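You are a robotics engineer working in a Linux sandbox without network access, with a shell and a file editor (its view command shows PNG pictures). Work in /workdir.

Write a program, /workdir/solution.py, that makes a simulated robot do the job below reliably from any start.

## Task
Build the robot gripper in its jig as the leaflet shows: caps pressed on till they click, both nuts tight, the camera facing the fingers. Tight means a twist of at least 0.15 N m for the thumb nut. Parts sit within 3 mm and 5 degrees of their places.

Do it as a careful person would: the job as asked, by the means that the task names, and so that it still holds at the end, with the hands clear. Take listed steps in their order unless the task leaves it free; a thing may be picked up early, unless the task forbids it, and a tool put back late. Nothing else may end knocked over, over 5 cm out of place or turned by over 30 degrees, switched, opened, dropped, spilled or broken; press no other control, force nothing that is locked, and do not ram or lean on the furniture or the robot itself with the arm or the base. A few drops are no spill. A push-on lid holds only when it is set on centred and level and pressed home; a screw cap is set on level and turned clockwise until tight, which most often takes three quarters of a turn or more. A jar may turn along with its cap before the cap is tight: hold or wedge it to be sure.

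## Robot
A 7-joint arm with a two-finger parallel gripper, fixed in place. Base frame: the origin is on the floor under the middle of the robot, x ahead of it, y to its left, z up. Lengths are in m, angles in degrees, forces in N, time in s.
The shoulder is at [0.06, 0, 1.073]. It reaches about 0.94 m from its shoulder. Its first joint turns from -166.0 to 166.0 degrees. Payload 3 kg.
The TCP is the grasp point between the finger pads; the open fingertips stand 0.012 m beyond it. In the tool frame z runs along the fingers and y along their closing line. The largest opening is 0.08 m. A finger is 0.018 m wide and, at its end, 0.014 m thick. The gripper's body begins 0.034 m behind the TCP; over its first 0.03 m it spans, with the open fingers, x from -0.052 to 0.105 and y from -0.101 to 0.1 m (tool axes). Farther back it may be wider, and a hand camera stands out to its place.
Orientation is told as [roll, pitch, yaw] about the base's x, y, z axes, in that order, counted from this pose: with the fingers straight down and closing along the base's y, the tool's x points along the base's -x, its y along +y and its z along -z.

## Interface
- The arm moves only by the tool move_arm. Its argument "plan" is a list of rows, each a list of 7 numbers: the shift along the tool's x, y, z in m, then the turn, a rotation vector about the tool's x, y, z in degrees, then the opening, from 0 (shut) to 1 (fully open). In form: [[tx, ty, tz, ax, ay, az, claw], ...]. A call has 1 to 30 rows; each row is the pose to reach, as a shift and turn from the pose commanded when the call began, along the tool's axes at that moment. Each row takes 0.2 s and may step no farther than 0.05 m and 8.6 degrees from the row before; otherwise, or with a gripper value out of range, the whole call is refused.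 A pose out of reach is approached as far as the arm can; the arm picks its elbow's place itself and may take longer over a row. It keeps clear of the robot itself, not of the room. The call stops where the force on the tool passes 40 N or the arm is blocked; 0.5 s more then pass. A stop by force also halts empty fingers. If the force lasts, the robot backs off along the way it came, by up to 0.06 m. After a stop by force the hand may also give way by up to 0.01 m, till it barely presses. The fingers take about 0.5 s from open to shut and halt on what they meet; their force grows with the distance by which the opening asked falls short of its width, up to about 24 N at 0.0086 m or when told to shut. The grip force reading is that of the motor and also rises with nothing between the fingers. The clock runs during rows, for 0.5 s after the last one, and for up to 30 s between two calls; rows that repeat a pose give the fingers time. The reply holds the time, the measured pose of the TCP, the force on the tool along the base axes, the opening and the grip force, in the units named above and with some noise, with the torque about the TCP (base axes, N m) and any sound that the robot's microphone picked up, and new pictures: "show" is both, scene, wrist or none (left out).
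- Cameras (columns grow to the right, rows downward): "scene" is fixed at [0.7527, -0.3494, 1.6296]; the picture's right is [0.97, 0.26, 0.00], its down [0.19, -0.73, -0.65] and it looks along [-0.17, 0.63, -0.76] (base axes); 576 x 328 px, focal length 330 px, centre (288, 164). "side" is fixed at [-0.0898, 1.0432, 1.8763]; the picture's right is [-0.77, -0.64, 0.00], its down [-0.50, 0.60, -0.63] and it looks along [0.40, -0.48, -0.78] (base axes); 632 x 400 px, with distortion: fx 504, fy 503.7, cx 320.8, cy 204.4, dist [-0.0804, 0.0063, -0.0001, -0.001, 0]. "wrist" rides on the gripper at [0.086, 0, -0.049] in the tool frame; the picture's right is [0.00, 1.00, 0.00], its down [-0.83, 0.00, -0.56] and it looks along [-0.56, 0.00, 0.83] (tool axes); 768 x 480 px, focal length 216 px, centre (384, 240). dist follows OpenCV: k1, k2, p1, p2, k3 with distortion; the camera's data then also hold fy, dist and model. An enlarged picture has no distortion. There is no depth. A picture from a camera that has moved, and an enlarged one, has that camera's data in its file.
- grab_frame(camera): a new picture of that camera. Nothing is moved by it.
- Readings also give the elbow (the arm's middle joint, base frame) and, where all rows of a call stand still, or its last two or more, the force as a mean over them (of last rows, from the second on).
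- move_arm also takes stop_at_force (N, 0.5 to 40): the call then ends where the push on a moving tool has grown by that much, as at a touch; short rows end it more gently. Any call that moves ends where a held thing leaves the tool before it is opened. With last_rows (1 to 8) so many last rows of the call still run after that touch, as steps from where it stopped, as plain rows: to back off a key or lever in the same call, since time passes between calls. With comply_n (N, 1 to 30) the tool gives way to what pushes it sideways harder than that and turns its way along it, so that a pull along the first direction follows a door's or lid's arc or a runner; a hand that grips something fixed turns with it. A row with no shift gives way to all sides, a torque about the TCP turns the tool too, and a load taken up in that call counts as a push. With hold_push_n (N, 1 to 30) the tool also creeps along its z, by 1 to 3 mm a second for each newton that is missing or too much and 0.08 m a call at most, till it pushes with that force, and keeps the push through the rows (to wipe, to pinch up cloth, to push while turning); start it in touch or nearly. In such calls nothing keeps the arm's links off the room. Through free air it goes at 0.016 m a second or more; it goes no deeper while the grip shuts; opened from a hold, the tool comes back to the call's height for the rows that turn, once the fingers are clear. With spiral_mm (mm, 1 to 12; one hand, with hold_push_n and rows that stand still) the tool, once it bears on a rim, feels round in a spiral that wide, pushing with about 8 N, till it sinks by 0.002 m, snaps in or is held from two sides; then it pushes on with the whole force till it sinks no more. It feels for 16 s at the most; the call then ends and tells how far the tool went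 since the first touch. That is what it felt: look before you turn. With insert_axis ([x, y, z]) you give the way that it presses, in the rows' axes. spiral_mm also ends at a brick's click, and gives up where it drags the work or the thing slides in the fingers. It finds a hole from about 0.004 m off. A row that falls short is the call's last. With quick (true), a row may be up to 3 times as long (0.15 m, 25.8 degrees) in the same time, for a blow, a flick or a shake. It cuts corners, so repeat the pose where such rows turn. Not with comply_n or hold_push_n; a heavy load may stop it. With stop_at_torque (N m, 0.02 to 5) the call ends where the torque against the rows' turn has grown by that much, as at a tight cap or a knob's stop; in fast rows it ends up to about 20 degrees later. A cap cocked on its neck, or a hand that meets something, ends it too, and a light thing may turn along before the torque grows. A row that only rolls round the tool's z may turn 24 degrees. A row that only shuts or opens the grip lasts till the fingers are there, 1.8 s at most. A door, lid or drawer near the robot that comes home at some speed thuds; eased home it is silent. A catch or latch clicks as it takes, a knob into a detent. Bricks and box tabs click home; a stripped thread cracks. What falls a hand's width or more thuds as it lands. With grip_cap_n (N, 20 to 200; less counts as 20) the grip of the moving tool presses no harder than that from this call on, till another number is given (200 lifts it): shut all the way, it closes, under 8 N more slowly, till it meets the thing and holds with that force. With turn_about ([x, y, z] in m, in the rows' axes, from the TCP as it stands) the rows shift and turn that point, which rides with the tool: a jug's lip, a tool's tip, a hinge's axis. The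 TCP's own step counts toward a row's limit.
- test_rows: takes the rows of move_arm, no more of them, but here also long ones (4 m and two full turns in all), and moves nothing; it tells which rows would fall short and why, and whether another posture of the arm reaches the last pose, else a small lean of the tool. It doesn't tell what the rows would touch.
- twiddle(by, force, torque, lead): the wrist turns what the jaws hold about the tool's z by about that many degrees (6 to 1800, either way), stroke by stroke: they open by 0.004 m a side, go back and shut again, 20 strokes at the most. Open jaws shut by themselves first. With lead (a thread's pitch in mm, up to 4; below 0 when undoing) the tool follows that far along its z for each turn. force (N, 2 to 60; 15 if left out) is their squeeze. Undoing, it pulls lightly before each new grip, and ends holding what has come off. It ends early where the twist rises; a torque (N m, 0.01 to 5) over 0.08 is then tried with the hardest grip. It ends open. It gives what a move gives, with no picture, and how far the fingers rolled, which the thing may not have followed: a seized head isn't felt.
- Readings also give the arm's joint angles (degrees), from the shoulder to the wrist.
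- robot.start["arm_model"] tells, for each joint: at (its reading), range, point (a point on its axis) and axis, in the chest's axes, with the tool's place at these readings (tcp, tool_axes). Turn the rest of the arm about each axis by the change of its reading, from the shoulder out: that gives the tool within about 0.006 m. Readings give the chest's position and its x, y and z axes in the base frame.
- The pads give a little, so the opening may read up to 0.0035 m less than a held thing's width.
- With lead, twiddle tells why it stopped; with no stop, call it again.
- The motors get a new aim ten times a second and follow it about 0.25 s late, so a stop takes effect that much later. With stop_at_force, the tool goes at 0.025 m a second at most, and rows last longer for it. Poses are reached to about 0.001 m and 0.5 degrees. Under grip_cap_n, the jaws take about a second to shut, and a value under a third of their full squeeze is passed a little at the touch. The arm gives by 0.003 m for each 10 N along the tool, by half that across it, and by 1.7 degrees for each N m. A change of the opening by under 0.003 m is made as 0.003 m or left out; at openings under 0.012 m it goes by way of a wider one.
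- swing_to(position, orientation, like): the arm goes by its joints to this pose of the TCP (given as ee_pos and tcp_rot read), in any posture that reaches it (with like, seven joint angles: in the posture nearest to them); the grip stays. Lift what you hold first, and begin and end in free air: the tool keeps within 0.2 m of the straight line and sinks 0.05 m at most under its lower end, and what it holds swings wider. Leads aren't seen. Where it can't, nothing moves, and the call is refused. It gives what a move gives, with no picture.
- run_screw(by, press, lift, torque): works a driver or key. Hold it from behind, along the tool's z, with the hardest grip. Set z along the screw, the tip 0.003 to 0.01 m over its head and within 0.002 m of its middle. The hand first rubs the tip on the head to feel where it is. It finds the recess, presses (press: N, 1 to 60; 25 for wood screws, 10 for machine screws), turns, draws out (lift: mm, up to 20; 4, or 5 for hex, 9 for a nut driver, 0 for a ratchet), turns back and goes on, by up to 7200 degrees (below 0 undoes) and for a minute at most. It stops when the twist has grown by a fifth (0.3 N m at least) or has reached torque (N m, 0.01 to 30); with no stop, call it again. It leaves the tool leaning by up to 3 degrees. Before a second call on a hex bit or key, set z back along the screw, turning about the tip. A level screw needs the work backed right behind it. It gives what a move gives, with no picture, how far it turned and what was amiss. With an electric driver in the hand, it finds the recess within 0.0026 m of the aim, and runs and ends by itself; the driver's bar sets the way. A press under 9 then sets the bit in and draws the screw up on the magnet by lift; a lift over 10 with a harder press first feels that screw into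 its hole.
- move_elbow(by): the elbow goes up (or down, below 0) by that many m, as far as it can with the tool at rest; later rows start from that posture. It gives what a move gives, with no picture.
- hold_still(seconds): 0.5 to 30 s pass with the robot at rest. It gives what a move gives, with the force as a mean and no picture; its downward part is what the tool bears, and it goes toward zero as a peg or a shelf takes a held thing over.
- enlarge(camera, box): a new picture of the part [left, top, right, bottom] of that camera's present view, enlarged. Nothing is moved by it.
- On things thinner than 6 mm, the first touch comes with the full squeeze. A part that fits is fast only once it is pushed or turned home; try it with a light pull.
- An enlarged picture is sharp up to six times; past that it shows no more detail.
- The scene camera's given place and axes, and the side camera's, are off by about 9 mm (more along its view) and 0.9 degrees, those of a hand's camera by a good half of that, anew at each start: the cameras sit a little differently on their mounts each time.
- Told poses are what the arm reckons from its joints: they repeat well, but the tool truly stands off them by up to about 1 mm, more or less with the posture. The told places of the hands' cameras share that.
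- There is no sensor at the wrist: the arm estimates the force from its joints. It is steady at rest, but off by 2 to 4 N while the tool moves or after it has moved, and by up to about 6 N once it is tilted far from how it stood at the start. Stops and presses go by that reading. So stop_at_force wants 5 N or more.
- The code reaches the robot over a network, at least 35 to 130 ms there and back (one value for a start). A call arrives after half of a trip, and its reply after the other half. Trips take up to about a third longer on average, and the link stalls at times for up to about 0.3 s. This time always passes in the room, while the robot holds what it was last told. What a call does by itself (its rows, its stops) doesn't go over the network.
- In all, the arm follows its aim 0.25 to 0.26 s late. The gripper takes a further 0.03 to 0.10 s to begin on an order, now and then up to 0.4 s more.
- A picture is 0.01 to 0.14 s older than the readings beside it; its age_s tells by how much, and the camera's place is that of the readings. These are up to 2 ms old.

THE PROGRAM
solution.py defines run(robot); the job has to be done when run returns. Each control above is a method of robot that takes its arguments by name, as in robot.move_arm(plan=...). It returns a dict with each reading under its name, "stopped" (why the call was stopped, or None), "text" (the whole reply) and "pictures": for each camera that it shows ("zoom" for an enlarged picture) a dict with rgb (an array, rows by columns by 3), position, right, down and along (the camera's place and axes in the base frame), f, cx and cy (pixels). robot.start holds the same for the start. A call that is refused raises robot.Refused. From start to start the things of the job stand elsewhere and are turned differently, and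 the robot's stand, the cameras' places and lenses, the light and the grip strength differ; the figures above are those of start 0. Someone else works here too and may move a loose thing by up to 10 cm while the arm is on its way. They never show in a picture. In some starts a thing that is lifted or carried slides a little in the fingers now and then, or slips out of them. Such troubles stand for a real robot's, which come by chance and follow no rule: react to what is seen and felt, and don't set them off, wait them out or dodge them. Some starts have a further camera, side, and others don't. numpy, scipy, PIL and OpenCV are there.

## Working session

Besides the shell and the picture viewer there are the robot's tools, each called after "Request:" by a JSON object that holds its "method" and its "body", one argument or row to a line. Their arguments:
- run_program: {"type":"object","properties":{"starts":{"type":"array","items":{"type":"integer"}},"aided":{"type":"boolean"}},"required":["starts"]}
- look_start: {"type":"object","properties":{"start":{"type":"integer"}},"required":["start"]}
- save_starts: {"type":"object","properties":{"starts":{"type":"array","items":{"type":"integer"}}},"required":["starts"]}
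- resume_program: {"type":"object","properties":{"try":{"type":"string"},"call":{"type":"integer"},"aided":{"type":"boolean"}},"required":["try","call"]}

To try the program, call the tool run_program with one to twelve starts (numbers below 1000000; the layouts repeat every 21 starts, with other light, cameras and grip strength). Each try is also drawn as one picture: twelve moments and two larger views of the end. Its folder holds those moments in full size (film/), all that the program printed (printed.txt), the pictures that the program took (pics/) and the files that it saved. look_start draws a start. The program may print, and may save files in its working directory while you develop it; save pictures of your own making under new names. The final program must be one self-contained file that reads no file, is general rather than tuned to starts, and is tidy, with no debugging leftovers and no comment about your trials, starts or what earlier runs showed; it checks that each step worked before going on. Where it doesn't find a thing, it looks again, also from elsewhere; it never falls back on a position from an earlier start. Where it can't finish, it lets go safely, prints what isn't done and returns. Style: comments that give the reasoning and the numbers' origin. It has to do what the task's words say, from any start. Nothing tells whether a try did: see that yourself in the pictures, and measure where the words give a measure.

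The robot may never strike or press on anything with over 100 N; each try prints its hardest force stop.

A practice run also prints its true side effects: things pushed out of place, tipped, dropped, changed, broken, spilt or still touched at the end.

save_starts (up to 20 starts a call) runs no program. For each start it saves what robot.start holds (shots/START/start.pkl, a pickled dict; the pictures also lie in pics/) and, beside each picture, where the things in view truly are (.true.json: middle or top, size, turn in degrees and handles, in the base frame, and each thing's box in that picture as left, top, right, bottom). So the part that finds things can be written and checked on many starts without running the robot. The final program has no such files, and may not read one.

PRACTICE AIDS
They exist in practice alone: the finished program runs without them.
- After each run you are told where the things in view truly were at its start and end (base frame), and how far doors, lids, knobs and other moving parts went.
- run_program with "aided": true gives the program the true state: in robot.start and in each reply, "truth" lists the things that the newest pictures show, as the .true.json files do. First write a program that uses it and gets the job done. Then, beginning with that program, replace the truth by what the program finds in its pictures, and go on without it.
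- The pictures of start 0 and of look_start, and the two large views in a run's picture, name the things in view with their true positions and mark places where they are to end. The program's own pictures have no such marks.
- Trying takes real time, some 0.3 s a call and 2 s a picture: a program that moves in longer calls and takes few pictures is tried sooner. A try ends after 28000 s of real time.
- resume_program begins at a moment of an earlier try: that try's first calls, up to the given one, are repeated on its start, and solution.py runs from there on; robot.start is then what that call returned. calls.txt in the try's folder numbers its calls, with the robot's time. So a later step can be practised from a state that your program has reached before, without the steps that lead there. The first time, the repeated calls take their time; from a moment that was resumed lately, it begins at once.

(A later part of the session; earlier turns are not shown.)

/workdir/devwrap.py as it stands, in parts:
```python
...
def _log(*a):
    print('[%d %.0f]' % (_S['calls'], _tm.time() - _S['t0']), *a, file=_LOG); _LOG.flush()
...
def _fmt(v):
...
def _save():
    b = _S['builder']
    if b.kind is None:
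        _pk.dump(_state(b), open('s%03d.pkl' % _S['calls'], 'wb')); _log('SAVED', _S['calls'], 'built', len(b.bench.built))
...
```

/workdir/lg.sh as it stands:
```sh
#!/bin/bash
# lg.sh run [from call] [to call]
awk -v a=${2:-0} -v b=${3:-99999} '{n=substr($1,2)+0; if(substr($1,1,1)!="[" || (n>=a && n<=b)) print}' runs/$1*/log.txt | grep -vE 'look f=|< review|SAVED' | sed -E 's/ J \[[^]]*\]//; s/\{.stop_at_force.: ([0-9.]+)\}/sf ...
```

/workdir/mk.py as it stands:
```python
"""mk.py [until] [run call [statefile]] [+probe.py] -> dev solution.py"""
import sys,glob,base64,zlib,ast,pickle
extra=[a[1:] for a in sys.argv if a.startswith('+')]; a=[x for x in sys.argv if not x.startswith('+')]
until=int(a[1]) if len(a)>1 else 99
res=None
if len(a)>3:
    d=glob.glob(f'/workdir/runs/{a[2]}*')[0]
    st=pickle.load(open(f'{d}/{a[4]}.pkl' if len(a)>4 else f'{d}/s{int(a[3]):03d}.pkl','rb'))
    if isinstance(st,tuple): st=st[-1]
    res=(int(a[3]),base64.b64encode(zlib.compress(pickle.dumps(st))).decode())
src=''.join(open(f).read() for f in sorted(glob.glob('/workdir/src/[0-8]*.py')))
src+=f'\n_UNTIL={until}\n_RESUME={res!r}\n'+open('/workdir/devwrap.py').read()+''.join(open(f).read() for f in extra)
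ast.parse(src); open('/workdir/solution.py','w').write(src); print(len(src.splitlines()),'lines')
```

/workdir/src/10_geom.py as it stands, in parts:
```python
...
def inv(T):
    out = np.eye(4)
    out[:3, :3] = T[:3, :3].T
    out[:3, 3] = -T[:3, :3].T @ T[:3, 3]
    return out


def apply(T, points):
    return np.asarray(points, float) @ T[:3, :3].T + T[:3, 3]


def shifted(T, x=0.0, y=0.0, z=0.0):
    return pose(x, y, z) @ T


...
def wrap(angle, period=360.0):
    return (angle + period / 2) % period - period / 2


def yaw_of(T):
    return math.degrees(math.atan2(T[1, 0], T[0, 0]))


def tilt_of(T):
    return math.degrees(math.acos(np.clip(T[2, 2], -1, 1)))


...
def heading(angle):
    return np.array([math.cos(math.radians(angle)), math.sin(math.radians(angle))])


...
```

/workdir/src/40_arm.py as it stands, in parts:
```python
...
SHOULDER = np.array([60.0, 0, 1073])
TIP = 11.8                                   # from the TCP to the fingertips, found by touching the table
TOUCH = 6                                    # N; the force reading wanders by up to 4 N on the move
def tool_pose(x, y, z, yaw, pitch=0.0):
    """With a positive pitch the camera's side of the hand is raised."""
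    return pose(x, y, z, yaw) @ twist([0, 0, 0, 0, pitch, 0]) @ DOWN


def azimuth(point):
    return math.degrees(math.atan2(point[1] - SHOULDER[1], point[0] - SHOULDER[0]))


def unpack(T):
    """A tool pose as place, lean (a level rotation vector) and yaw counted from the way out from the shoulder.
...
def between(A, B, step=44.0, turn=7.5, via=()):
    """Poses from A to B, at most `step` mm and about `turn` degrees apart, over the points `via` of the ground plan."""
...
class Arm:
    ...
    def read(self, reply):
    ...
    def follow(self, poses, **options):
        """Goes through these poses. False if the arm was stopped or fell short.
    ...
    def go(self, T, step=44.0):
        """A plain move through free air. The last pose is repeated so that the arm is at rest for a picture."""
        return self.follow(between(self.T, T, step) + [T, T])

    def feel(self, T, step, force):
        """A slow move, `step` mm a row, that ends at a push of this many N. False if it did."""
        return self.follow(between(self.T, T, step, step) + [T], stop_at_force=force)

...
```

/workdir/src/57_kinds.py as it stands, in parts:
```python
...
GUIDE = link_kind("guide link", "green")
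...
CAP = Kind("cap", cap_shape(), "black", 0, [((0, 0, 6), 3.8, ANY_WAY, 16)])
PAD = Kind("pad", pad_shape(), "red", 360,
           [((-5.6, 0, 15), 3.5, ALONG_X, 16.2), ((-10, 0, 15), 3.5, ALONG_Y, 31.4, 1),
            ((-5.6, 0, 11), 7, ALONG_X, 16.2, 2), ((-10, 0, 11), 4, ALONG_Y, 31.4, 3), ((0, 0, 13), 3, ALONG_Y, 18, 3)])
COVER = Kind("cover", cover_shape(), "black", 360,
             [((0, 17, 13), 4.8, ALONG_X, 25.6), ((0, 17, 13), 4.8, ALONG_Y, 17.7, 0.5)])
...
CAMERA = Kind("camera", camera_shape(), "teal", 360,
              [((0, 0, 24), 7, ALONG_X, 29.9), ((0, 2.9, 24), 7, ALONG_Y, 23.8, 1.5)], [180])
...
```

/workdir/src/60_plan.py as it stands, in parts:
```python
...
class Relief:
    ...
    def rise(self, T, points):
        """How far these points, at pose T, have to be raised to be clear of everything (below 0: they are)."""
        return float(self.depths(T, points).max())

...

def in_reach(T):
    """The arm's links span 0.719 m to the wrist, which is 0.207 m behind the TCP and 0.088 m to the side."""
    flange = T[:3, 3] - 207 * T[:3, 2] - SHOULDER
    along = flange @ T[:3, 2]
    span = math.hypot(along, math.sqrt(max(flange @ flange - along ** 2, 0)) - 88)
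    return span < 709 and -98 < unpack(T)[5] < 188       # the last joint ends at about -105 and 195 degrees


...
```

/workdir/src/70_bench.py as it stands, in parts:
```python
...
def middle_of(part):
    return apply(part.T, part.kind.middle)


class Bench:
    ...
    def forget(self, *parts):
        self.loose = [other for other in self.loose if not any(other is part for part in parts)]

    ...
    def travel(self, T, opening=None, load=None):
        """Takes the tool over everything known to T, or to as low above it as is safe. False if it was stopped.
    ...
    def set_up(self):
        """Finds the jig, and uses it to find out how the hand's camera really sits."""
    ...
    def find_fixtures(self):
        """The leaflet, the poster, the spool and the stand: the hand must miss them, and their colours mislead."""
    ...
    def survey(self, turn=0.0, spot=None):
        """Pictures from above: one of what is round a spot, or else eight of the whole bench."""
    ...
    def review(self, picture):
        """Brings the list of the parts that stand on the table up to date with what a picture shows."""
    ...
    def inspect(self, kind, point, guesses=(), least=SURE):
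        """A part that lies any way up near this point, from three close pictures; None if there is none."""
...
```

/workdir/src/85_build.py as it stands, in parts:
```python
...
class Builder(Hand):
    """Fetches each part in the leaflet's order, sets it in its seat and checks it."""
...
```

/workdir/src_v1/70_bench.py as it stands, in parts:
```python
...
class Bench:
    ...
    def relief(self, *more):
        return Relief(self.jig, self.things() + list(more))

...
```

Request:
{"method": "run_program", "body": {
  "starts": [0,3,4,8]
}}

```text
start 0: the program ran to its end; ended at 1266 s after 457 calls; force stops 0; side effects: none; picture: runs/027_start0/film.png
truly, at the start (base frame, m): gripper frame middle [0.326, 0.527, 0.764], turned -72.0 degrees; servo middle [0.586, 0.575, 0.76], turned 7.0 degrees; pinion middle [0.504, 0.673, 0.744], turned -120.0 degrees; gear link middle [0.423, 0.38, 0.748], turned 31.0 degrees; guide link middle [0.457, 0.607, 0.748], turned -2.0 degrees; finger middle [0.394, 0.757, 0.743], turned -176.0 degrees; finger pad middle [0.734, 0.253, 0.745], turned 159.0 degrees; gear link middle [0.511, 0.177, 0.748], turned 47.0 degrees; guide link middle [0.496, 0.519, 0.748], turned 71.0 degrees; finger middle [0.7, 0.323, 0.743], turned -74.0 degrees; finger pad middle [0.774, 0.402, 0.745], turned 140.0 degrees; cover middle [0.668, 0.181, 0.745], turned -53.0 degrees; wrist camera middle [0.202, 0.664, 0.753], turned -116.0 degrees; pin cap middle [0.481, 0.23, 0.741], turned 2.0 degrees; pin cap middle [0.899, 0.234, 0.741], turned 32.0 degrees; pin cap middle [0.809, 0.344, 0.741], turned 49.0 degrees
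truly, at the end (base frame, m): gripper frame middle [0.535, 0.337, 0.796], turned -45.0 degrees; servo middle [0.532, 0.323, 0.774], turned -45.0 degrees; pinion middle [0.54, 0.316, 0.798], turned 135.0 degrees; gear link middle [0.537, 0.383, 0.802], turned 86.0 degrees; guide link middle [0.567, 0.408, 0.802], turned 86.0 degrees; finger middle [0.579, 0.443, 0.807], turned -43.0 degrees; finger pad middle [0.655, 0.421, 0.812], turned -46.0 degrees; gear link middle [0.582, 0.339, 0.802], turned 6.0 degrees; guide link middle [0.607, 0.369, 0.802], turned 6.0 degrees; finger middle [0.641, 0.382, 0.807], turned -46.0 degrees; finger pad middle [0.618, 0.458, 0.812], turned 137.0 degrees; cover middle [0.549, 0.351, 0.819], turned -45.0 degrees; wrist camera middle [0.562, 0.364, 0.835], turned -45.0 degrees; pin cap middle [0.616, 0.342, 0.815], turned 6.0 degrees; pin cap middle [0.569, 0.436, 0.815], turned -22.0 degrees; pin cap middle [0.634, 0.372, 0.815], turned 83.0 degrees
The gripper is built.
built 19 calls 457 real 2084 s cpu 71

start 3: the program ran to its end; ended at 1216 s after 424 calls; force stops 0; side effects: none; picture: runs/027_start3/film.png
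truly, at the start (base frame, m): gripper frame middle [0.277, 0.445, 0.764], turned -40.0 degrees; servo middle [0.251, 0.68, 0.76], turned 85.0 degrees; pinion middle [0.422, 0.671, 0.744], turned -101.0 degrees; gear link middle [0.396, 0.565, 0.748], turned 114.0 degrees; guide link middle [0.192, 0.623, 0.748], turned -68.0 degrees; finger middle [0.203, 0.832, 0.743], turned -133.0 degrees; finger pad middle [0.798, 0.188, 0.745], turned -37.0 degrees; gear link middle [0.723, 0.243, 0.748], turned -129.0 degrees; guide link middle [0.749, 0.351, 0.748], turned 4.0 degrees; finger middle [0.55, 0.341, 0.743], turned 139.0 degrees; finger pad middle [0.673, 0.48, 0.745], turned -123.0 degrees; cover middle [0.903, 0.133, 0.745], turned 51.0 degrees; wrist camera middle [0.327, 0.74, 0.753], turned -72.0 degrees; pin cap middle [0.706, 0.049, 0.741], turned 77.0 degrees; pin cap middle [0.442, 0.234, 0.741], turned 109.0 degrees; pin cap middle [0.668, 0.35, 0.741], turned -152.0 degrees
truly, at the end (base frame, m): gripper frame middle [0.464, 0.408, 0.796], turned -45.0 degrees; servo middle [0.462, 0.394, 0.774], turned -45.0 degrees; pinion middle [0.469, 0.387, 0.798], turned 137.0 degrees; gear link middle [0.466, 0.454, 0.802], turned 85.0 degrees; guide link middle [0.496, 0.479, 0.802], turned 85.0 degrees; finger middle [0.509, 0.514, 0.807], turned -44.0 degrees; finger pad middle [0.547, 0.528, 0.812], turned 136.0 degrees; gear link middle [0.511, 0.41, 0.802], turned 5.0 degrees; guide link middle [0.536, 0.44, 0.802], turned 5.0 degrees; finger middle [0.57, 0.453, 0.807], turned -45.0 degrees; finger pad middle [0.583, 0.492, 0.812], turned -45.0 degrees; cover middle [0.478, 0.422, 0.819], turned -45.0 degrees; wrist camera middle [0.491, 0.435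, 0.835], turned -44.0 degrees; pin cap middle [0.499, 0.507, 0.815], turned 121.0 degrees; pin cap middle [0.563, 0.443, 0.815], turned 120.0 degrees; pin cap middle [0.545, 0.413, 0.815], turned -138.0 degrees
The gripper is built.
built 19 calls 424 real 2021 s cpu 60

start 4: the program ran to its end; ended at 1294 s after 473 calls; force stops 0; side effects: none; picture: runs/027_start4/film.png
truly, at the start (base frame, m): gripper frame middle [0.269, 0.575, 0.764], turned -167.0 degrees; servo middle [0.038, 0.758, 0.76], turned -79.0 degrees; pinion middle [0.399, 0.666, 0.744], turned 48.0 degrees; gear link middle [-0.03, 0.665, 0.748], turned 68.0 degrees; guide link middle [0.038, 0.574, 0.748], turned 162.0 degrees; finger middle [0.283, 0.796, 0.743], turned 168.0 degrees; finger pad middle [0.69, 0.413, 0.745], turned 20.0 degrees; gear link middle [0.289, 0.309, 0.748], turned -68.0 degrees; guide link middle [0.602, 0.355, 0.748], turned -13.0 degrees; finger middle [0.782, 0.164, 0.743], turned 73.0 degrees; finger pad middle [0.355, 0.246, 0.745], turned 58.0 degrees; cover middle [0.495, 0.22, 0.745], turned -180.0 degrees; wrist camera middle [0.097, 0.623, 0.753], turned 152.0 degrees; pin cap middle [0.689, 0.193, 0.741], turned 10.0 degrees; pin cap middle [0.785, 0.307, 0.741], turned 174.0 degrees; pin cap middle [0.486, 0.367, 0.741], turned -46.0 degrees
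truly, at the end (base frame, m): gripper frame middle [0.393, 0.407, 0.796], turned -45.0 degrees; servo middle [0.391, 0.394, 0.774], turned -45.0 degrees; pinion middle [0.397, 0.386, 0.798], turned -45.0 degrees; gear link middle [0.396, 0.454, 0.802], turned 85.0 degrees; guide link middle [0.426, 0.479, 0.802], turned 85.0 degrees; finger middle [0.438, 0.514, 0.807], turned -44.0 degrees; finger pad middle [0.514, 0.491, 0.812], turned -46.0 degrees; gear link middle [0.44, 0.41, 0.802], turned 5.0 degrees; guide link middle [0.465, 0.44, 0.802], turned 5.0 degrees; finger middle [0.5, 0.453, 0.807], turned -46.0 degrees; finger pad middle [0.476, 0.528, 0.812], turned 136.0 degrees; cover middle [0.407, 0.421, 0.819], turned -45.0 degrees; wrist camera middle [0.42, 0.435, 0.835], turned -45.0 degrees; pin cap middle [0.398, 0.488, 0.815], turned 25.0 degrees; pin cap middle [0.428, 0.506, 0.815], turned -160.0 degrees; pin cap middle [0.492, 0.443, 0.815], turned 29.0 degrees
The gripper is built.
built 19 calls 473 real 2051 s cpu 74

start 8: the program ran to its end; ended at 512 s after 239 calls; force stops 0; side effects: none; picture: runs/027_start8/film.png
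truly, at the start (base frame, m): gripper frame middle [0.592, 0.105, 0.764], turned 134.0 degrees; servo middle [0.441, 0.213, 0.76], turned -119.0 degrees; pinion middle [0.45, -0.057, 0.744], turned 134.0 degrees; gear link middle [0.681, 0.345, 0.748], turned 99.0 degrees; guide link middle [0.748, -0.135, 0.748], turned 97.0 degrees; finger middle [0.531, 0.311, 0.743], turned 177.0 degrees; finger pad middle [0.429, -0.224, 0.745], turned 80.0 degrees; gear link middle [0.494, -0.332, 0.748], turned 47.0 degrees; guide link middle [0.539, -0.208, 0.748], turned -1.0 degrees; finger middle [0.709, -0.213, 0.743], turned 101.0 degrees; finger pad middle [0.614, -0.229, 0.745], turned -83.0 degrees; cover middle [0.618, -0.391, 0.745], turned -90.0 degrees; wrist camera middle [0.643, 0.239, 0.753], turned 115.0 degrees; pin cap middle [0.748, -0.367, 0.741], turned 87.0 degrees; pin cap middle [0.463, -0.105, 0.741], turned -131.0 degrees; pin cap middle [0.679, -0.309, 0.741], turned -58.0 degrees
truly, at the end (base frame, m): gripper frame middle [0.567, -0.09, 0.796], turned -90.0 degrees; servo middle [0.555, -0.099, 0.774], turned -90.0 degrees; pinion middle [0.555, -0.108, 0.798], turned 90.0 degrees; gear link middle [0.601, -0.059, 0.802], turned 40.0 degrees; guide link middle [0.748, -0.135, 0.748], turned 97.0 degrees; finger middle [0.531, 0.311, 0.743], turned 177.0 degrees; finger pad middle [0.429, -0.224, 0.745], turned 80.0 degrees; gear link middle [0.601, -0.122, 0.802], turned -40.0 degrees; guide link middle [0.64, -0.118, 0.802], turned -40.0 degrees; finger middle [0.51, -0.302, 0.743], turned -80.0 degrees; finger pad middle [0.614, -0.229, 0.745], turned -83.0 degrees; cover middle [0.618, -0.391, 0.745], turned -90.0 degrees; wrist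 camera middle [0.643, 0.239, 0.753], turned 115.0 degrees; pin cap middle [0.748, -0.367, 0.741], turned 87.0 degrees; pin cap middle [0.463, -0.105, 0.741], turned -131.0 degrees; pin cap middle [0.679, -0.309, 0.741], turned -58.0 degrees
Stopped: no guide link can be got hold of
Not done: left guide link, right finger, left finger, cap of the right gear link, cap of the right guide link, cap of the left gear link, cap of the left guide link, right pad, left pad, cover, right nut, left nut, camera
built 6 calls 239 real 597 s cpu 64
```

View /workdir/runs/027_start0/film.png

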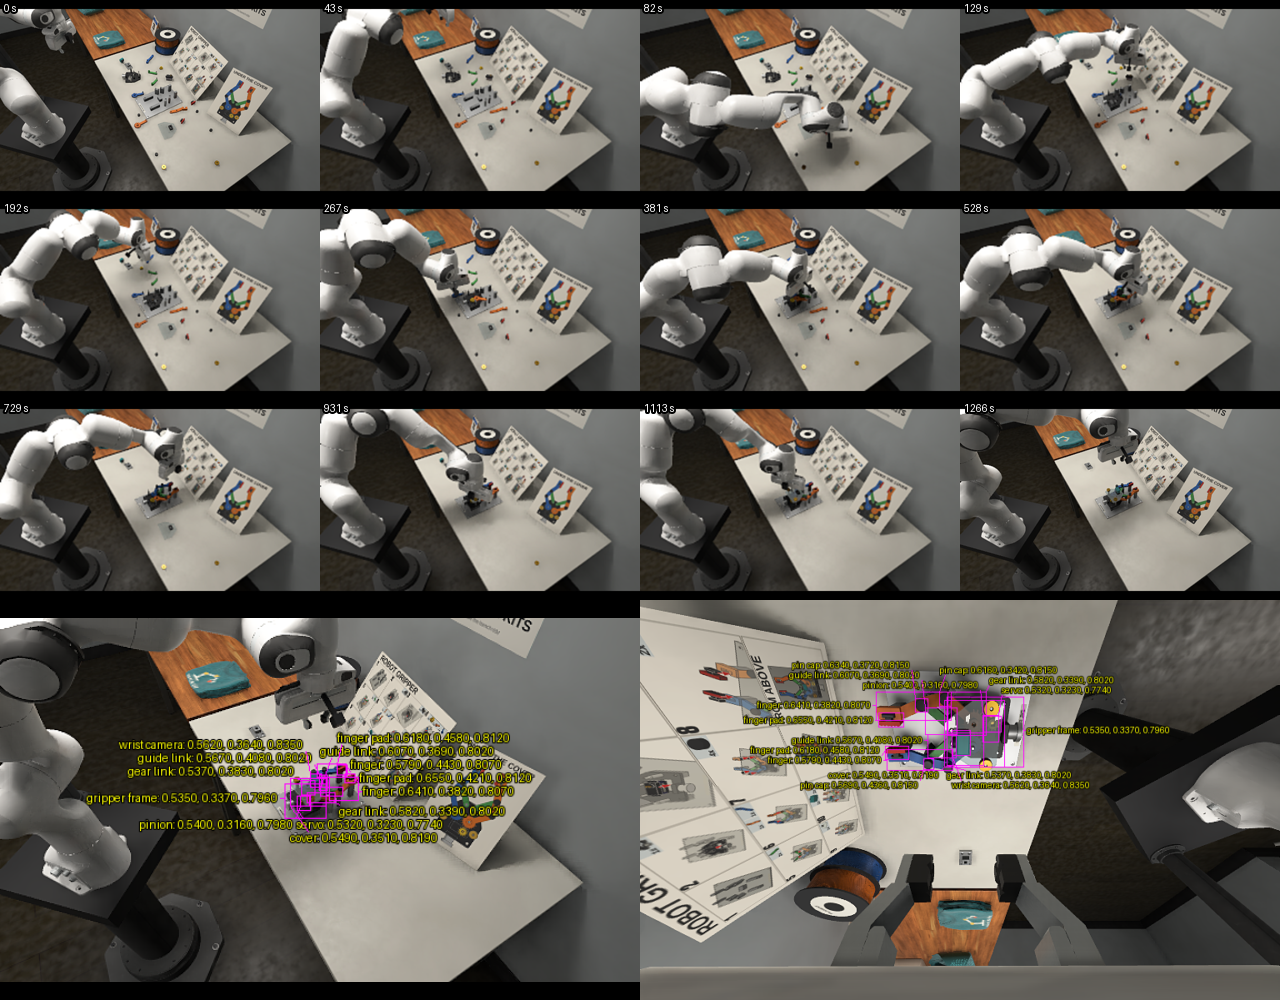

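```bash
cd /workdir && grep -aE 'SITS|TEXT|LOST|> (recover|search|inspect|put_down|press|tighten)|lower.*False' runs/027_start0/log.txt | sed -E 's/ +/ /g' | cut -c1-200 | grep -v 'TEXT clock' | head -70; grep -a 'twiddle' runs/027_start0/log.txt | sed -E 's/ +/ /g'| cut -c1-420
```

```text
[38 81] > put_down
[57 122] < lower frame [ 0.1 -0. 31.6 0.1 0.1] 0.00 False -> True cpu 0.0
[61 129] SITS frame True [-0.21 -0.05 -0.14] yaw -0.2 tilt 0.1
[75 168] < lower servo [ 8. -29.9 13.6 -0.1 0.1] 6.83 False -> True cpu 0.0
[79 175] SITS servo True [-0.24 -0.19 0.44] yaw 0.5 tilt 1.2
[86 185] > put_down
[105 236] < lower pinion [ 18. -29.7 54.2 0.3 0. ] 0.00 False -> True cpu 0.0
[109 244] SITS pinion True [-0.6 -0.98 0.62] yaw -0.6 tilt 0.9
[122 279] < lower right gear link [17.9 0. 53.5 50. 0.2] 0.00 False -> True cpu 0.0
[126 286] SITS orange gear link True [-0.08 0.15 0.16] yaw 0.4 tilt 0.4
[133 299] < insert LOST
[133 299] > recover
[134 301] > search blue gear link [-116.3 -71. 37. ]
[136 304] > inspect blue gear link [-110.8 -76.8 8. ]
[155 361] < lower left gear link [-18.5 -0. 53.3 129.3 0.1] 0.00 False -> True cpu 0.0
[159 368] SITS blue gear link True [ 0.01 -0.09 0.07] yaw 0.0 tilt 0.2
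[171 400] < lower right guide link [ 9. 34.3 53. 49.2 0.1] 0.00 False -> True cpu 0.0
[175 407] SITS guide link True [-0.29 -0.38 0.32] yaw -0.0 tilt 0.1
[188 445] < lower left guide link [-10.6 34. 53.1 129.6 0. ] 0.00 False -> True cpu 0.0
[192 453] SITS guide link True [-0.36 -0.1 0.12] yaw -0.3 tilt 0.2
[204 492] < lower right finger [53.4 42.3 62.6 -0.1 0.1] 0.00 False -> True cpu 0.0
[208 497] SITS orange finger True [ 0.55 0.11 -0.04] yaw -1.2 tilt 0.7
[220 539] < lower left finger [-53.4 42. 62.9 -0.8 0. ] 0.00 False -> True cpu 0.0
[224 547] SITS blue finger True [0.38 0.78 0.43] yaw -0.5 tilt 0.4
[237 593] < lower cap of the right gear link [53.7 42.6 73.2 49.6 0.1] 1.70 False -> True cpu 0.0
[237 593] > press [53.7 42.6 73.2 49.6 0.1] 26.00
[242 615] SITS cap True [ 0.03 -0.06 0.3 ] yaw -0.0 tilt 0.5
[248 630] > put_down
[266 685] < lower cap of the right guide link [45.7 76.8 73.4 -0.1 0.2] 1.70 False -> True cpu 0.0
[266 685] > press [45.7 76.8 73.4 -0.1 0.2] 26.00
[271 706] SITS cap True [0.24 0.19 0.18] yaw -0.0 tilt 0.5
[278 723] > put_down
[301 824] < lower cap of the left gear link [-53.6 43.1 72.9 89.9 0.1] 1.70 False -> True cpu 0.0
[301 824] > press [-53.6 43.1 72.9 89.9 0.1] 26.00
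[306 848] SITS cap True [ 0.65 0.06 -0.3 ] yaw 0.0 tilt 0.8
[319 893] < lower cap of the left guide link [-46.1 76.5 73.2 -9.1 0.1] 1.70 False -> True cpu 0.0
[319 893] > press [-46.1 76.5 73.2 -9.1 0.1] 26.00
[324 915] SITS cap True [0.72 0.2 0.18] yaw -0.0 tilt 0.5
[336 949] < lower right pad [ 31.2 126.4 66.1 -1.3 0. ] 2.95 False -> True cpu 0.0
[340 957] SITS pad True [0.28 0.14 0.27] yaw -0.1 tilt 1.7
[352 990] < lower left pad [-31.2 125.2 66.7 179.8 0. ] 2.14 False -> True cpu 0.0
[356 996] SITS pad False [0.25 1.63 2.01] yaw 0.2 tilt 0.4
[356 996] > inspect pad [-22.5 126. 76.1] .
[362 1015] SITS pad True [ 0.5 -0.03 0.76] yaw 0.1 tilt 0.3
[375 1058] < lower cover [-0.1 0.3 74.3 -0. 0.1] 0.55 False -> True cpu 0.0
[379 1066] SITS cover True [ 0.28 0.01 -0.48] yaw -0.3 tilt 0.5
[391 1106] < lower right nut [ 42.3 -21.5 80. 80. 0.2] 5.40 False -> True cpu 0.0
[391 1106] > tighten [ 42.3 -21.5 80. 80. 0.2] 31.60
[402 1596] SITS nut True [ 0.01 -0.12 0.68] yaw 0.0 tilt 0.2
[409 1609] > put_down
[429 1664] < lower left nut [-42.3 -21.3 79.6 79.6 0. ] 5.40 False -> True cpu 0.0
[429 1664] > tighten [-42.3 -21.3 79.6 79.6 0. ] 31.60
[440 2039] SITS nut True [-0.14 0.3 0.14] yaw 0.0 tilt 0.2
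[452 2077] < lower camera [ 0.1 17. 81.5 -0.1 0. ] 0.00 False -> True cpu 0.0
[456 2082] SITS camera True [ 0.17 -0.11 0.08] yaw 0.3 tilt 0.9
[396 1287] twiddle 0 {'by': 1800, 'force': 60, 'torque': 0.25, 'lead': 0.8} t870 [562.3 304.5 835. ] [ 0.1 0.1 -105.4] F [ 0. -0.6 0.9] w32.4 g0 J [ 62 32 -31 118 26 37 119] {'fingers rolled': 1070.0, 'strokes': 7}
[397 1466] twiddle 0 {'by': 1800, 'force': 60, 'torque': 0.25, 'lead': 0.8} t931 [562.2 303.6 834.2] [ 0.2 0.4 -106.1] F [-0.5 -0.2 0.6] w32.4 g0 J [ 62 32 -31 118 28 36 119] {'fingers rolled': 900.0, 'strokes': 6}
[398 1556] twiddle 0 {'by': 1800, 'force': 60, 'torque': 0.25, 'lead': 0.8} t967 [561.9 303.7 834.1] [-0.1 -1. 69.7] F [-0.7 0.4 1.2] w32.4 g0 J [ 24 27 7 120 -5 32 -36] STOP the twist at the wrist rose to the torque asked for {'fingers rolled': 230.0, 'strokes': 4}
[399 1589] twiddle 0 {'by': 1800, 'force': 60, 'torque': 0.25, 'lead': 0.8} t979 [561.7 303.2 834. ] [ 0. -0.9 67.2] F [0.3 1.2 1. ] w32.8 g0 J [ 24 27 6 120 -4 32 -33] STOP the twist at the wrist rose to the torque asked for {'fingers rolled': 2.0, 'strokes': 2}
[434 1799] twiddle 0 {'by': 1800, 'force': 60, 'torque': 0.25, 'lead': 0.8} t1113 [502. 364. 834.4] [ -0.1 0.6 -96.3] F [-0.7 -0.3 0.9] w33.6 g0 J [ 68 29 -28 122 25 34 119] {'fingers rolled': 1060.0, 'strokes': 7}
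[435 1936] twiddle 0 {'by': 1800, 'force': 60, 'torque': 0.25, 'lead': 0.8} t1175 [502.6 363.9 833.6] [ 0.1 0.5 -97.1] F [-0.4 -0.4 1. ] w32.4 g0 J [ 70 30 -30 122 26 34 119] {'fingers rolled': 900.0, 'strokes': 6}
[436 2008] twiddle 0 {'by': 1800, 'force': 60, 'torque': 0.25, 'lead': 0.8} t1211 [501.9 363.6 833.3] [ 0. -0.6 59.8] F [-0.2 0.3 0.8] w32.4 g0 J [ 34 26 5 123 -4 31 -18] STOP the twist at the wrist rose to the torque asked for {'fingers rolled': 255.0, 'strokes': 4}
[437 2034] twiddle 0 {'by': 1800, 'force': 60, 'torque': 0.25, 'lead': 0.8} t1222 [502. 363.6 833.3] [ 0. -0.6 55.4] F [ 1.2 -1.2 0.2] w32.8 g0 J [ 35 26 4 123 -3 31 -14] STOP the twist at the wrist rose to the torque asked for {'fingers rolled': 2.0, 'strokes': 2}
```

```bash
cd /workdir && W=200 ./lg.sh 027_start8 | grep -aE '\] [<>] ' | grep -avE 'look_at_held|measure|< refit|close_on' | cut -c1-150 | tail -70
```

```text
[119 278] < search pinion [ -33.9 -135.3 5.1] -> pinion 1.00 [-106.7 -129.3 0.3 134.5 0.1]
[119 278] < pick pinion 0.73 [ -33.8 -135.3 0. 103.8 0. ] -> False
[119 279] < next_part pinion -> pinion 1.00 [-106.7 -129.3 0.3 134.5 0.1]
[119 279] > pick pinion 1.00 [-106.7 -129.3 0.3 134.5 0.1]
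[122 287] < confirm pinion 1.00 [-106.7 -129.3 0.3 134.5 0.1] -> pinion 1.00 [-106.9 -129.5 0.2 134.6 0.1]
[126 293] < pick pinion 1.00 [-106.7 -129.3 0.3 134.5 0.1] -> True
[126 293] > insert pinion
[132 308] < lower pinion [ 19.1 -29.1 54.5 90. 0.1] 0.00 False -> True
[135 312] < insert pinion -> True
[136 313] < check pinion -> True
[136 313] < do pinion -> None
[136 313] > do right gear link
[136 314] < next_part right gear link -> orange gear link 0.85 [ 257.3 -104.2 0. 137.5 0. ]
[136 314] > pick orange gear link 0.85 [ 257.3 -104.2 0. 137.5 0. ]
[139 320] < confirm orange gear link 0.85 [ 257.3 -104.2 0. 137.5 0. ] -> orange gear link 1.00 [ 258.3 -103.7 0.3 137.5 0. ]
[143 326] < pick orange gear link 0.85 [ 257.3 -104.2 0. 137.5 0. ] -> True
[143 326] > insert right gear link
[150 359] < lower right gear link [18. 0.7 53.8 50. 0. ] 0.00 False -> True
[153 365] < insert right gear link -> True
[154 366] < check right gear link -> True
[154 366] < do right gear link -> None
[154 366] > do left gear link
[154 367] < next_part left gear link -> blue gear link 0.72 [-415.4 96.5 0. -170.9 0. ]
[154 367] > pick blue gear link 0.72 [-415.4 96.5 0. -170.9 0. ]
[156 372] < confirm blue gear link 0.72 [-415.4 96.5 0. -170.9 0. ] -> blue gear link 1.00 [-415.6 97.9 0.2 -170.9 0. ]
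[160 378] < pick blue gear link 0.72 [-415.4 96.5 0. -170.9 0. ] -> True
[160 378] > insert left gear link
[167 408] < lower left gear link [-18.1 0.7 53.4 130.6 0.1] 0.00 False -> True
[170 414] < insert left gear link -> True
[171 415] < check left gear link -> True
[171 415] < do left gear link -> None
[171 415] > do right guide link
[171 416] < next_part right guide link -> guide link 0.62 [116.8 -73.7 0. 89.1 0. ]
[171 416] > pick guide link 0.62 [116.8 -73.7 0. 89.1 0. ]
[174 423] < confirm guide link 0.62 [116.8 -73.7 0. 89.1 0. ] -> guide link 1.00 [117.8 -72.8 0.1 89.1 0. ]
[178 429] < pick guide link 0.62 [116.8 -73.7 0. 89.1 0. ] -> True
[178 429] > insert right guide link
[185 453] < lower right guide link [ 9.8 34.7 53.5 49.9 0.1] 0.00 False -> True
[188 459] < insert right guide link -> True
[189 460] < check right guide link -> True
[189 460] < do right guide link -> None
[189 460] > do left guide link
[189 461] < next_part left guide link -> orange finger 0.81 [ 102.6 167.4 0. -169. 0. ]
[189 461] > pick orange finger 0.81 [ 102.6 167.4 0. -169. 0. ]
[191 466] < confirm orange finger 0.81 [ 102.6 167.4 0. -169. 0. ] -> orange finger 1.00 [ 102.5 168.5 -0.4 -168.9 0. ]
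[195 473] < pick orange finger 0.81 [ 102.6 167.4 0. -169. 0. ] -> True
[195 473] > put_down
[195 473] < resting_place orange finger -> ([ 230.3 -113.2 0. 10.1 0. ], 44.00, 0.00)
[196 476] < put_down LOST
[196 476] > recover
[197 478] > search orange finger [140.4 120.5 33.8]
[199 482] > inspect orange finger [125.2 117.5 8. ]
[205 499] < find_pose orange finger -> (0.94, [ 107.2 170. -0.6 -175.9 0.4])
[205 499] < inspect orange finger [125.2 117.5 8. ] -> orange finger 1.00 [ 107.2 170. -0.6 -175.9 0.4]
[205 499] < search orange finger [140.4 120.5 33.8] -> orange finger 1.00 [ 107.2 170. -0.6 -175.9 0.4]
[205 499] < recover -> orange finger 1.00 [ 107.2 170. -0.6 -175.9 0.4]
[205 500] < next_part left guide link -> orange finger 1.00 [ 107.2 170. -0.6 -175.9 0.4]
[205 500] > pick orange finger 1.00 [ 107.2 170. -0.6 -175.9 0.4]
[207 505] < confirm orange finger 1.00 [ 107.2 170. -0.6 -175.9 0.4] -> orange finger 1.00 [ 106.8 170. -0.7 -176. 0.4]
[211 512] < pick orange finger 1.00 [ 107.2 170. -0.6 -175.9 0.4] -> True
[211 512] > put_down
[211 513] < resting_place orange finger -> ([ 230.3 -113.2 0. 10.1 0. ], 44.00, 0.00)
[217 538] < put_down -> None
[217 539] > search guide link
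[230 568] > inspect guide link [ 46.2 163.8 8. ]
[238 591] < find_pose guide link -> (0.87, [ 70.9 167. 0.2 -172.8 0.1])
[238 591] < inspect guide link [ 46.2 163.8 8. ] -> guide link 1.00 [ 70.9 167. 0.2 -172.8 0.1]
[238 591] < search guide link -> guide link 1.00 [ 70.9 167. 0.2 -172.8 0.1]
[238 592] > withdraw
[239 597] < withdraw -> None
```

```bash
cd /workdir && cat > probes/drag.py <<'EOF'

def _probe(self):
    arm, bench = self.arm, self.bench
    bench.set_up(); bench.find_fixtures()
    for picture in bench.survey(): bench.review(picture)
    _save(); _log('loose', '; '.join(_fmt(x) for x in bench.loose))
    def drag(part, local, lean, shift):
        p = apply(part.T, local); az = azimuth(p)
        T = tool_pose(0, 0, 0, az, lean); T = shifted(T, *(p - apply(T, (-5.8 * (lean > 0), 0, TIP))))
        _log('DRAG', part.kind.name, _fmt(part.T), local, lean, shift, in_reach(T))
        bench.travel(shifted(T, z=10), 0)
        arm.feel(shifted(T, z=-3), 1, TOUCH)
        end = shifted(arm.T, *shift, 0)
        arm.follow(between(arm.T, end, 4) + [end], hold_push_n=5)
        arm.go(shifted(arm.T, z=30), 5)
        bench.forget(part)
        new = bench.inspect(part.kind, middle_of(part) + (*shift, 0), [shifted(part.T, *shift, 0)])
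        if new: _log('MOVED', part.kind.name, (new.T - part.T)[:3, 3], 'asked', shift, 'turn', wrap(yaw_of(new.T) - yaw_of(part.T)), 'tilt', tilt_of(new.T))
    first = lambda kind: next(p for p in bench.loose if p.kind is kind)
    c = first(COVER); out = heading(azimuth(c.T[:3, 3]))
    near = inv(c.T)[:2, :2] @ (-out * 22) + (0, -5)
    drag(c, (*near, 5.9), 35, -out * 70)
    drag(first(PAD), (-7, 0, 20), 0, np.array([0., -40]))
    drag(first(GUIDE), (25, 0, 9.75), 0, np.array([-40., 0]))
    drag(first(CAP), (0, 0, 11.9), 0, np.array([-30., 0]))
    drag(first(CAMERA), (0, 0, 36.1), 0, np.array([-30., 0]))
Builder.build = _probe
EOF
python mk.py +probes/drag.py
```

```text
2002 lines
```

Request:
{"method": "run_program", "body": {
  "starts": [5]
}}

```text
start 5: the program ran to its end; ended at 155 s after 84 calls; force stops 0; side effects: none; picture: runs/028_start5/film.png
truly, at the start (base frame, m): gripper frame middle [0.366, 0.465, 0.764], turned -47.0 degrees; servo middle [0.411, 0.3, 0.76], turned -169.0 degrees; pinion middle [0.322, 0.327, 0.744], turned -22.0 degrees; gear link middle [0.253, 0.532, 0.748], turned 171.0 degrees; guide link middle [0.57, 0.545, 0.748], turned 176.0 degrees; finger middle [0.485, 0.616, 0.743], turned -150.0 degrees; finger pad middle [0.795, 0.152, 0.745], turned -170.0 degrees; gear link middle [0.803, 0.231, 0.748], turned -58.0 degrees; guide link middle [0.802, -0.059, 0.748], turned -59.0 degrees; finger middle [0.654, 0.302, 0.743], turned -69.0 degrees; finger pad middle [0.71, 0.133, 0.745], turned -159.0 degrees; cover middle [0.933, 0.082, 0.745], turned -132.0 degrees; wrist camera middle [0.401, 0.674, 0.753], turned 60.0 degrees; pin cap middle [0.787, 0.091, 0.741], turned 45.0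 degrees; pin cap middle [0.582, 0.099, 0.741], turned 123.0 degrees; pin cap middle [0.782, 0.02, 0.741], turned 60.0 degrees
truly, at the end (base frame, m): gripper frame middle [0.366, 0.465, 0.764], turned -47.0 degrees; servo middle [0.411, 0.3, 0.76], turned -169.0 degrees; pinion middle [0.322, 0.327, 0.744], turned -22.0 degrees; gear link middle [0.253, 0.532, 0.748], turned 171.0 degrees; guide link middle [0.57, 0.545, 0.748], turned 176.0 degrees; finger middle [0.485, 0.616, 0.743], turned -150.0 degrees; finger pad middle [0.795, 0.152, 0.745], turned -170.0 degrees; gear link middle [0.803, 0.231, 0.748], turned -58.0 degrees; guide link middle [0.802, -0.059, 0.748], turned -59.0 degrees; finger middle [0.654, 0.302, 0.743], turned -69.0 degrees; finger pad middle [0.71, 0.133, 0.745], turned -159.0 degrees; cover middle [0.933, 0.082, 0.745], turned -132.0 degrees; wrist camera middle [0.401, 0.674, 0.753], turned 60.0 degrees; pin cap middle [0.787, 0.091, 0.741], turned 45.0 degrees; pin cap middle [0.582, 0.099, 0.741], turned 123.0 degrees; pin cap middle [0.782, 0.02, 0.741], turned 60.0 degrees
Not done: frame, servo, pinion, right gear link, left gear link, right guide link, left guide link, right finger, left finger, cap of the right gear link, cap of the right guide link, cap of the left gear link, cap of the left guide link, right pad, left pad, cover, right nut, left nut, camera
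built 0 calls 84 real 167 s cpu 31
```

```bash
cd /workdir && W=200 ./lg.sh 028 30 | grep -avE 'fit sup|inspect|TEXT' | cut -c1-190 | head -70
```

```text
[30 68] mv 12 t60 [ 744.7 64.9 1075.5] [-0.1 8. 44.8] F [ 0.5 0.4 -0.9] w79.8 g0 
[32 74] loose blue gear link 0.69 [-320. -67.3 0. -143.7 0. ]; camera 0.80 [-329.9 126.5 0. 104.4 0. ]; pinion 0.75 [-143.3 -175.7 0. 112.4 0. ]; frame 0.74 [-208.4 -28.3 0. -1.7 0. ]; servo
[32 74] DRAG cover [460.8 82.8 0. -87. 0. ] (np.float64(16.204644669072184), np.float64(-19.879835051139192), 5.9) 35 [-69.7 -6.51] False
[33 77] mv 22 t66 [ 781.3 68.7 1074.3] [ 2.8 13.1 36.6] F [-1. -0.8 -0.9] w0.0 g24 {'out of reach, approached as far as the arm can': 'row 5 (row 5: the arm is stretched; short by 0.021 m an
[34 80] mv 22 sf6 t68 [ 782.2 68.8 1064.1] [ 3. 13.5 35.6] F [-0.1 -0.8 0. ] w0.0 g24 {'out of reach, approached as far as the arm can': 'row 12 (row 12: the arm is stretched; short by 0.003
[35 81] mv 19 {'hold_push_n': 5} t70 [ 771.1 67.8 1059.9] [ 3.1 13.6 35.6] F [ 0.3 0.9 -0.6] w0.0 g24 {'out of reach, approached as far as the arm can': 'row 3 (row 3: joint 4 at its end (1 
[36 83] mv 9 t72 [ 769.7 67.3 1088.2] [ 3.2 13.6 35.6] F [ 1.2 -1.6 -1.1] w0.0 g24 
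[37 86] mv 22 t75 [ 789.6 64.4 1063.7] [-3.5 8.3 -1. ] F [ 1.2 -0.3 -2.2] w80.0 g0 {'out of reach, approached as far as the arm can': 'row 8 (row 8: joint 4 at its end (1 is at the shoulder)
[39 89] mv 22 t77 [ 803.2 61.8 1063.5] [-0.1 5.8 18. ] F [-0.5 -0.3 1. ] w80.0 g0 {'out of reach, approached as far as the arm can': 'row 6 (row 6: joint 4 at its end (1 is at the shoulder);
[41 91] mv 22 t79 [ 807.7 62.8 1055.8] [ 2.2 4.5 46.9] F [ 0.7 -0.5 -0.9] w80.0 g0 {'out of reach, approached as far as the arm can': 'row 7 (row 7: joint 4 at its end (1 is at the shoulder)
[42 95] < find_pose cover -> (0.44, [463.3 83. -6. -89.8 16. ])
[42 95] DRAG pad [ 266.9 -43.2 0. -114.6 0. ] (-7, 0, 20) 0 [ 0. -40.] True
[43 97] mv 22 t83 [ 807.4 63.3 1056.9] [ 2.2 4.5 46.3] F [-2.3 0.3 0.9] w0.0 g25 {'out of reach, approached as far as the arm can': 'row 3 (row 3: joint 4 at its end (1 is at the shoulder); 
[44 99] mv 22 sf6 t85 [ 807.7 65.1 1050.4] [ 2.3 4.6 45.8] F [-0.3 0.9 0.2] w0.0 g24 {'out of reach, approached as far as the arm can': 'row 8 (row 8: joint 4 at its end (1 is at the shoulde
[45 100] mv 12 {'hold_push_n': 5} t86 [ 808.8 57.5 1046.5] [ 2.6 5. 45.8] F [-0.4 0.3 -0.5] w0.0 g24 {'out of reach, approached as far as the arm can': 'row 3 (row 3: joint 4 at its end (1 i
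[46 101] mv 9 t89 [ 807.1 56.7 1076. ] [ 2.4 4.7 45.7] F [-0.1 1.8 0.1] w0.0 g24 
[47 103] mv 22 t90 [ 801.3 59.4 1076.9] [ 1.6 4.7 37.1] F [-1.4 -0.9 -1.4] w79.6 g0 {'out of reach, approached as far as the arm can': 'row 4 (row 4: joint 4 at its end (1 is at the shoulder
[49 105] mv 22 t92 [ 801.2 61.3 1076.9] [ 1.6 4.7 37.6] F [1.2 2.6 1.9] w79.6 g0 {'out of reach, approached as far as the arm can': 'row 3 (row 3: joint 4 at its end (1 is at the shoulder); 
[51 107] mv 22 t93 [ 800.1 62. 1077.6] [ 2.3 4.9 41.2] F [ 1.1 -1.2 -0.7] w79.6 g0 {'out of reach, approached as far as the arm can': 'row 3 (row 3: joint 4 at its end (1 is at the shoulder)
[52 111] < find_pose pad -> (0.76, [ 268.3 -43.5 5.9 -114.4 0.2])
[52 111] MOVED pad [ 0.77 -1.1 5.92] asked [ 0. -40.] turn 0.2524260972251966 tilt 0.20166530073062314
[52 111] DRAG guide link [-101.2 172. 0. -138.9 0. ] (25, 0, 9.75) 0 [-40. 0.] True
[53 114] mv 22 t98 [ 798.9 67.1 1077.8] [ 2.3 4.9 41.2] F [ 0.4 0.8 -1.2] w0.0 g23 {'out of reach, approached as far as the arm can': 'row 3 (row 3: joint 4 at its end (1 is at the shoulder)
[54 117] mv 22 sf6 t100 [ 798.2 74.3 1074.2] [ 2.3 4.9 41.2] F [ 0.2 -0.4 -1.2] w0.0 g24 {'out of reach, approached as far as the arm can': 'row 10 (row 10: joint 4 at its end (1 is at the s
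[55 117] mv 12 {'hold_push_n': 5} t101 [ 797.2 73.9 1073. ] [ 2.6 5.3 41.2] F [ 1.3 0.5 -1.1] w0.0 g24 {'out of reach, approached as far as the arm can': 'row 1 (row 1: joint 4 at its end (1
[56 119] mv 9 t103 [ 796.2 74.8 1102.9] [ 2.6 5.3 41.2] F [ 1.8 1.3 -0.1] w0.0 g24 
[57 121] mv 22 t105 [ 786. 95.1 1103.5] [ 2. 5.1 38.5] F [0.7 0.5 0.6] w80.0 g0 {'out of reach, approached as far as the arm can': 'row 3 (row 3: joint 4 at its end (1 is at the shoulder); s
[59 122] mv 22 t106 [ 784.2 100.3 1103.8] [ 2.2 5.1 38.9] F [ 2.5 -1.7 -2.5] w80.0 g0 {'out of reach, approached as far as the arm can': 'row 3 (row 3: joint 4 at its end (1 is at the should
[61 124] mv 22 t108 [ 782.5 104.4 1104.4] [ 2.4 5.3 40.7] F [0.4 0.4 0.6] w80.0 g0 {'out of reach, approached as far as the arm can': 'row 3 (row 3: joint 4 at its end (1 is at the shoulder)
[62 127] < find_pose guide link -> (0.99, [-102. 173.4 -3.9 -138.5 0.2])
[62 127] MOVED guide link [ 0.34 1.52 -3.87] asked [-40. 0.] turn 0.3843111146173612 tilt 0.19429631376187098
[62 127] DRAG cap [ 202.4 -153.5 0. 45.1 0. ] (0, 0, 11.9) 0 [-30. 0.] True
[63 130] mv 22 t112 [ 782.5 105.2 1104.3] [ 2.4 5.3 40.7] F [0.8 0.4 0. ] w0.0 g22 {'out of reach, approached as far as the arm can': 'row 3 (row 3: joint 4 at its end (1 is at the shoulder)
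[64 132] mv 22 sf6 t114 [ 782.5 105.8 1100.9] [ 2.6 5.8 40.2] F [0.3 0.1 0.7] w0.0 g22 {'out of reach, approached as far as the arm can': 'row 6 (row 6: joint 4 at its end (1 is at the shoul
[65 132] mv 9 {'hold_push_n': 5} t114 [ 781.6 105.4 1100.9] [ 2.6 5.8 40.2] F [ 0.5 -0.3 1. ] w0.0 g22 {'out of reach, approached as far as the arm can': 'row 1 (row 1: joint 4 at its end (1
[66 133] mv 9 t117 [ 779.9 105.6 1130.1] [ 2.6 5.8 40.2] F [ 0.4 0.1 -0.5] w0.0 g22 
[67 134] mv 22 t118 [ 771. 106.5 1130.9] [ 2.3 5.5 36.1] F [ 0.4 2. -0.2] w80.0 g0 {'out of reach, approached as far as the arm can': 'row 3 (row 3: joint 4 at its end (1 is at the shoulder)
[69 137] mv 22 t120 [ 770.2 105.6 1130.8] [ 2.3 5.5 36. ] F [ 0.5 0.8 -0.9] w80.0 g0 {'out of reach, approached as far as the arm can': 'row 3 (row 3: joint 4 at its end (1 is at the shoulde
[71 139] mv 22 t121 [ 769.2 105.1 1131.7] [ 2.6 6. 37.5] F [-1.1 -0.7 1.1] w80.0 g0 {'out of reach, approached as far as the arm can': 'row 3 (row 3: joint 4 at its end (1 is at the shoulder
[72 141] < find_pose cap -> (1.00, [ 202.1 -153.2 -2.2 41.5 1.8])
[72 141] MOVED cap [-0.03 0.44 -2.23] asked [-30. 0.] turn -3.631276177724118 tilt 1.810751531012781
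[72 141] DRAG camera [-329.9 126.5 0. 104.4 0. ] (0, 0, 36.1) 0 [-30. 0.] True
[73 144] mv 22 t124 [ 768.8 109.2 1131.7] [ 2.6 6. 37.5] F [ 2.5 -0.3 -0.8] w0.0 g24 {'out of reach, approached as far as the arm can': 'row 3 (row 3: joint 4 at its end (1 is at the shoulde
[74 145] mv 22 sf6 t126 [ 767.3 115.2 1129.7] [ 2.6 6. 37.5] F [ 1.1 -0.3 -0.7] w0.0 g25 {'out of reach, approached as far as the arm can': 'row 8 (row 8: joint 4 at its end (1 is at the sho
[75 146] mv 9 {'hold_push_n': 5} t127 [ 766.6 115. 1129.6] [ 2.8 6.4 37.5] F [-0.7 0.6 -0.4] w0.0 g24 {'out of reach, approached as far as the arm can': 'row 1 (row 1: joint 4 at its end (1 
[76 148] mv 9 t130 [ 764.4 115.1 1158.7] [ 2.8 6.2 37.5] F [ 0.1 -0.9 0.2] w0.0 g24 
[77 151] mv 22 t136 [518.5 465.7 847.2] [-0.1 2.6 14.8] F [ 0.3 -0.2 0.7] w80.0 g0 
[78 153] mv 12 t138 [374.4 671.9 844.6] [0. 0. 0.4] F [ 0. -1. -0.3] w80.0 g0 
[80 157] mv 21 t143 [375.1 672.6 843.7] [ -0.1 -0.1 109.5] F [ 0.7 -0.9 1.2] w80.0 g0 
[82 161] mv 22 t148 [375.6 671.8 844.5] [ 0.1 0. -140.1] F [ 0.3 -0.4 -1.5] w80.0 g0 
[83 164] < find_pose camera -> (0.93, [-331.4 126.2 -1.3 104.7 0.2])
[83 164] MOVED camera [-1.23 0.88 -1.3 ] asked [-30. 0.] turn 0.30805424101490075 tilt 0.24044054859813713
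[83 164] > withdraw
[84 167] mv 17 t155 [ 375.7 671.2 1054.8] [ 0.1 0.1 -140.1] F [ 1.1 -0.3 -1.6] w80.0 g0 
[84 167] < withdraw -> None
```

```bash
cd /workdir && python - <<'EOF'
s=open('src/60_plan.py').read()
a=s.index('def in_reach(T):')
s=s[:a]+'''def overreach(T):
    """By how much a pose lies beyond the arm's reach, with 10 mm kept in hand.

    The arm's links span 0.719 m to the wrist, which is 0.207 m behind the TCP and 0.088 m to the side.
    """
    flange = T[:3, 3] - 207 * T[:3, 2] - SHOULDER
    along = flange @ T[:3, 2]
    return math.hypot(along, math.sqrt(max(flange @ flange - along ** 2, 0)) - 88) - 709


def in_reach(T):
    return overreach(T) < 0 and -98 < unpack(T)[5] < 188     # the last joint ends at about -105 and 195 degrees


def way(relief, start, end, points, clearance, via=None):
    """Poses from start to end: straight up, across with this clearance under these points of the tool, and down.

    Over the points `via` it follows the relief closely; a straight way doesn't go down and up again.
    """
    path = [start] + between(start, end, clearance / 3, 2.5, via or ())
    if len(path) < 4:                        # hardly a move: the relief's own margin covers it
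        return between(start, end, clearance / 2) + [end] * 2
    along = np.r_[0, np.cumsum([max(np.linalg.norm(b[:2, 3] - a[:2, 3]), 4) for a, b in zip(path, path[1:])])]
    for _ in range(3):                       # what is drawn in to be within reach may then need another height
        need = np.array([T[2, 3] + relief.rise(T, points) + clearance for T in path])
        need[[0, -1]] = np.maximum(need[[0, -1]], (start[2, 3], end[2, 3]))
        z = (need - np.maximum(np.abs(along[:, None] - along) - clearance, 0)).max(1)    # rises early, at 45 degrees
        if not via:
            z = np.minimum(np.maximum.accumulate(z), np.maximum.accumulate(z[::-1])[::-1])
        path = [shifted(T, z=height - T[2, 3]) for T, height in zip(path, z)]
        if max(map(overreach, path)) < 3:
            break
        path = [shifted(T, *-1.1 * max(overreach(T), 0) * heading(azimuth(T[:3, 3]))) for T in path]
    up, down = between(start, path[0], clearance), between(path[-1], end, clearance / 2)
    # The arm follows a quarter of a second late; a repeated pose keeps it from cutting a corner.
    return up + path[::3] + path[-1:] * 2 + down + [end] * 2


'''
open('src/60_plan.py','w').write(s)
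s=open('probes/drag.py').read()
s=s.replace("T = tool_pose(0, 0, 0, az, lean); T = shifted(T, *(p - apply(T, (-5.8 * (lean > 0), 0, TIP))))","T = tool_pose(0, 0, 0, az + 180 * (lean > 0), lean); T = shifted(T, *(p - apply(T, (-5.8 * (lean > 0), 0, TIP))))")
s=s.replace("""    bench.set_up(); bench.find_fixtures()
    for picture in bench.survey(): bench.review(picture)
""","")
open('probes/drag.py','w').write(s)
EOF
python mk.py 99 028 32 +probes/drag.py; sed -n 30,35p runs/028*/calls.txt | cut -c1-100
```

```text
2010 lines
30 60.1 s move_arm
31 60.1 s enlarge
32 61.7 s enlarge
33 65.5 s move_arm
34 68.5 s move_arm
35 69.7 s move_arm
```

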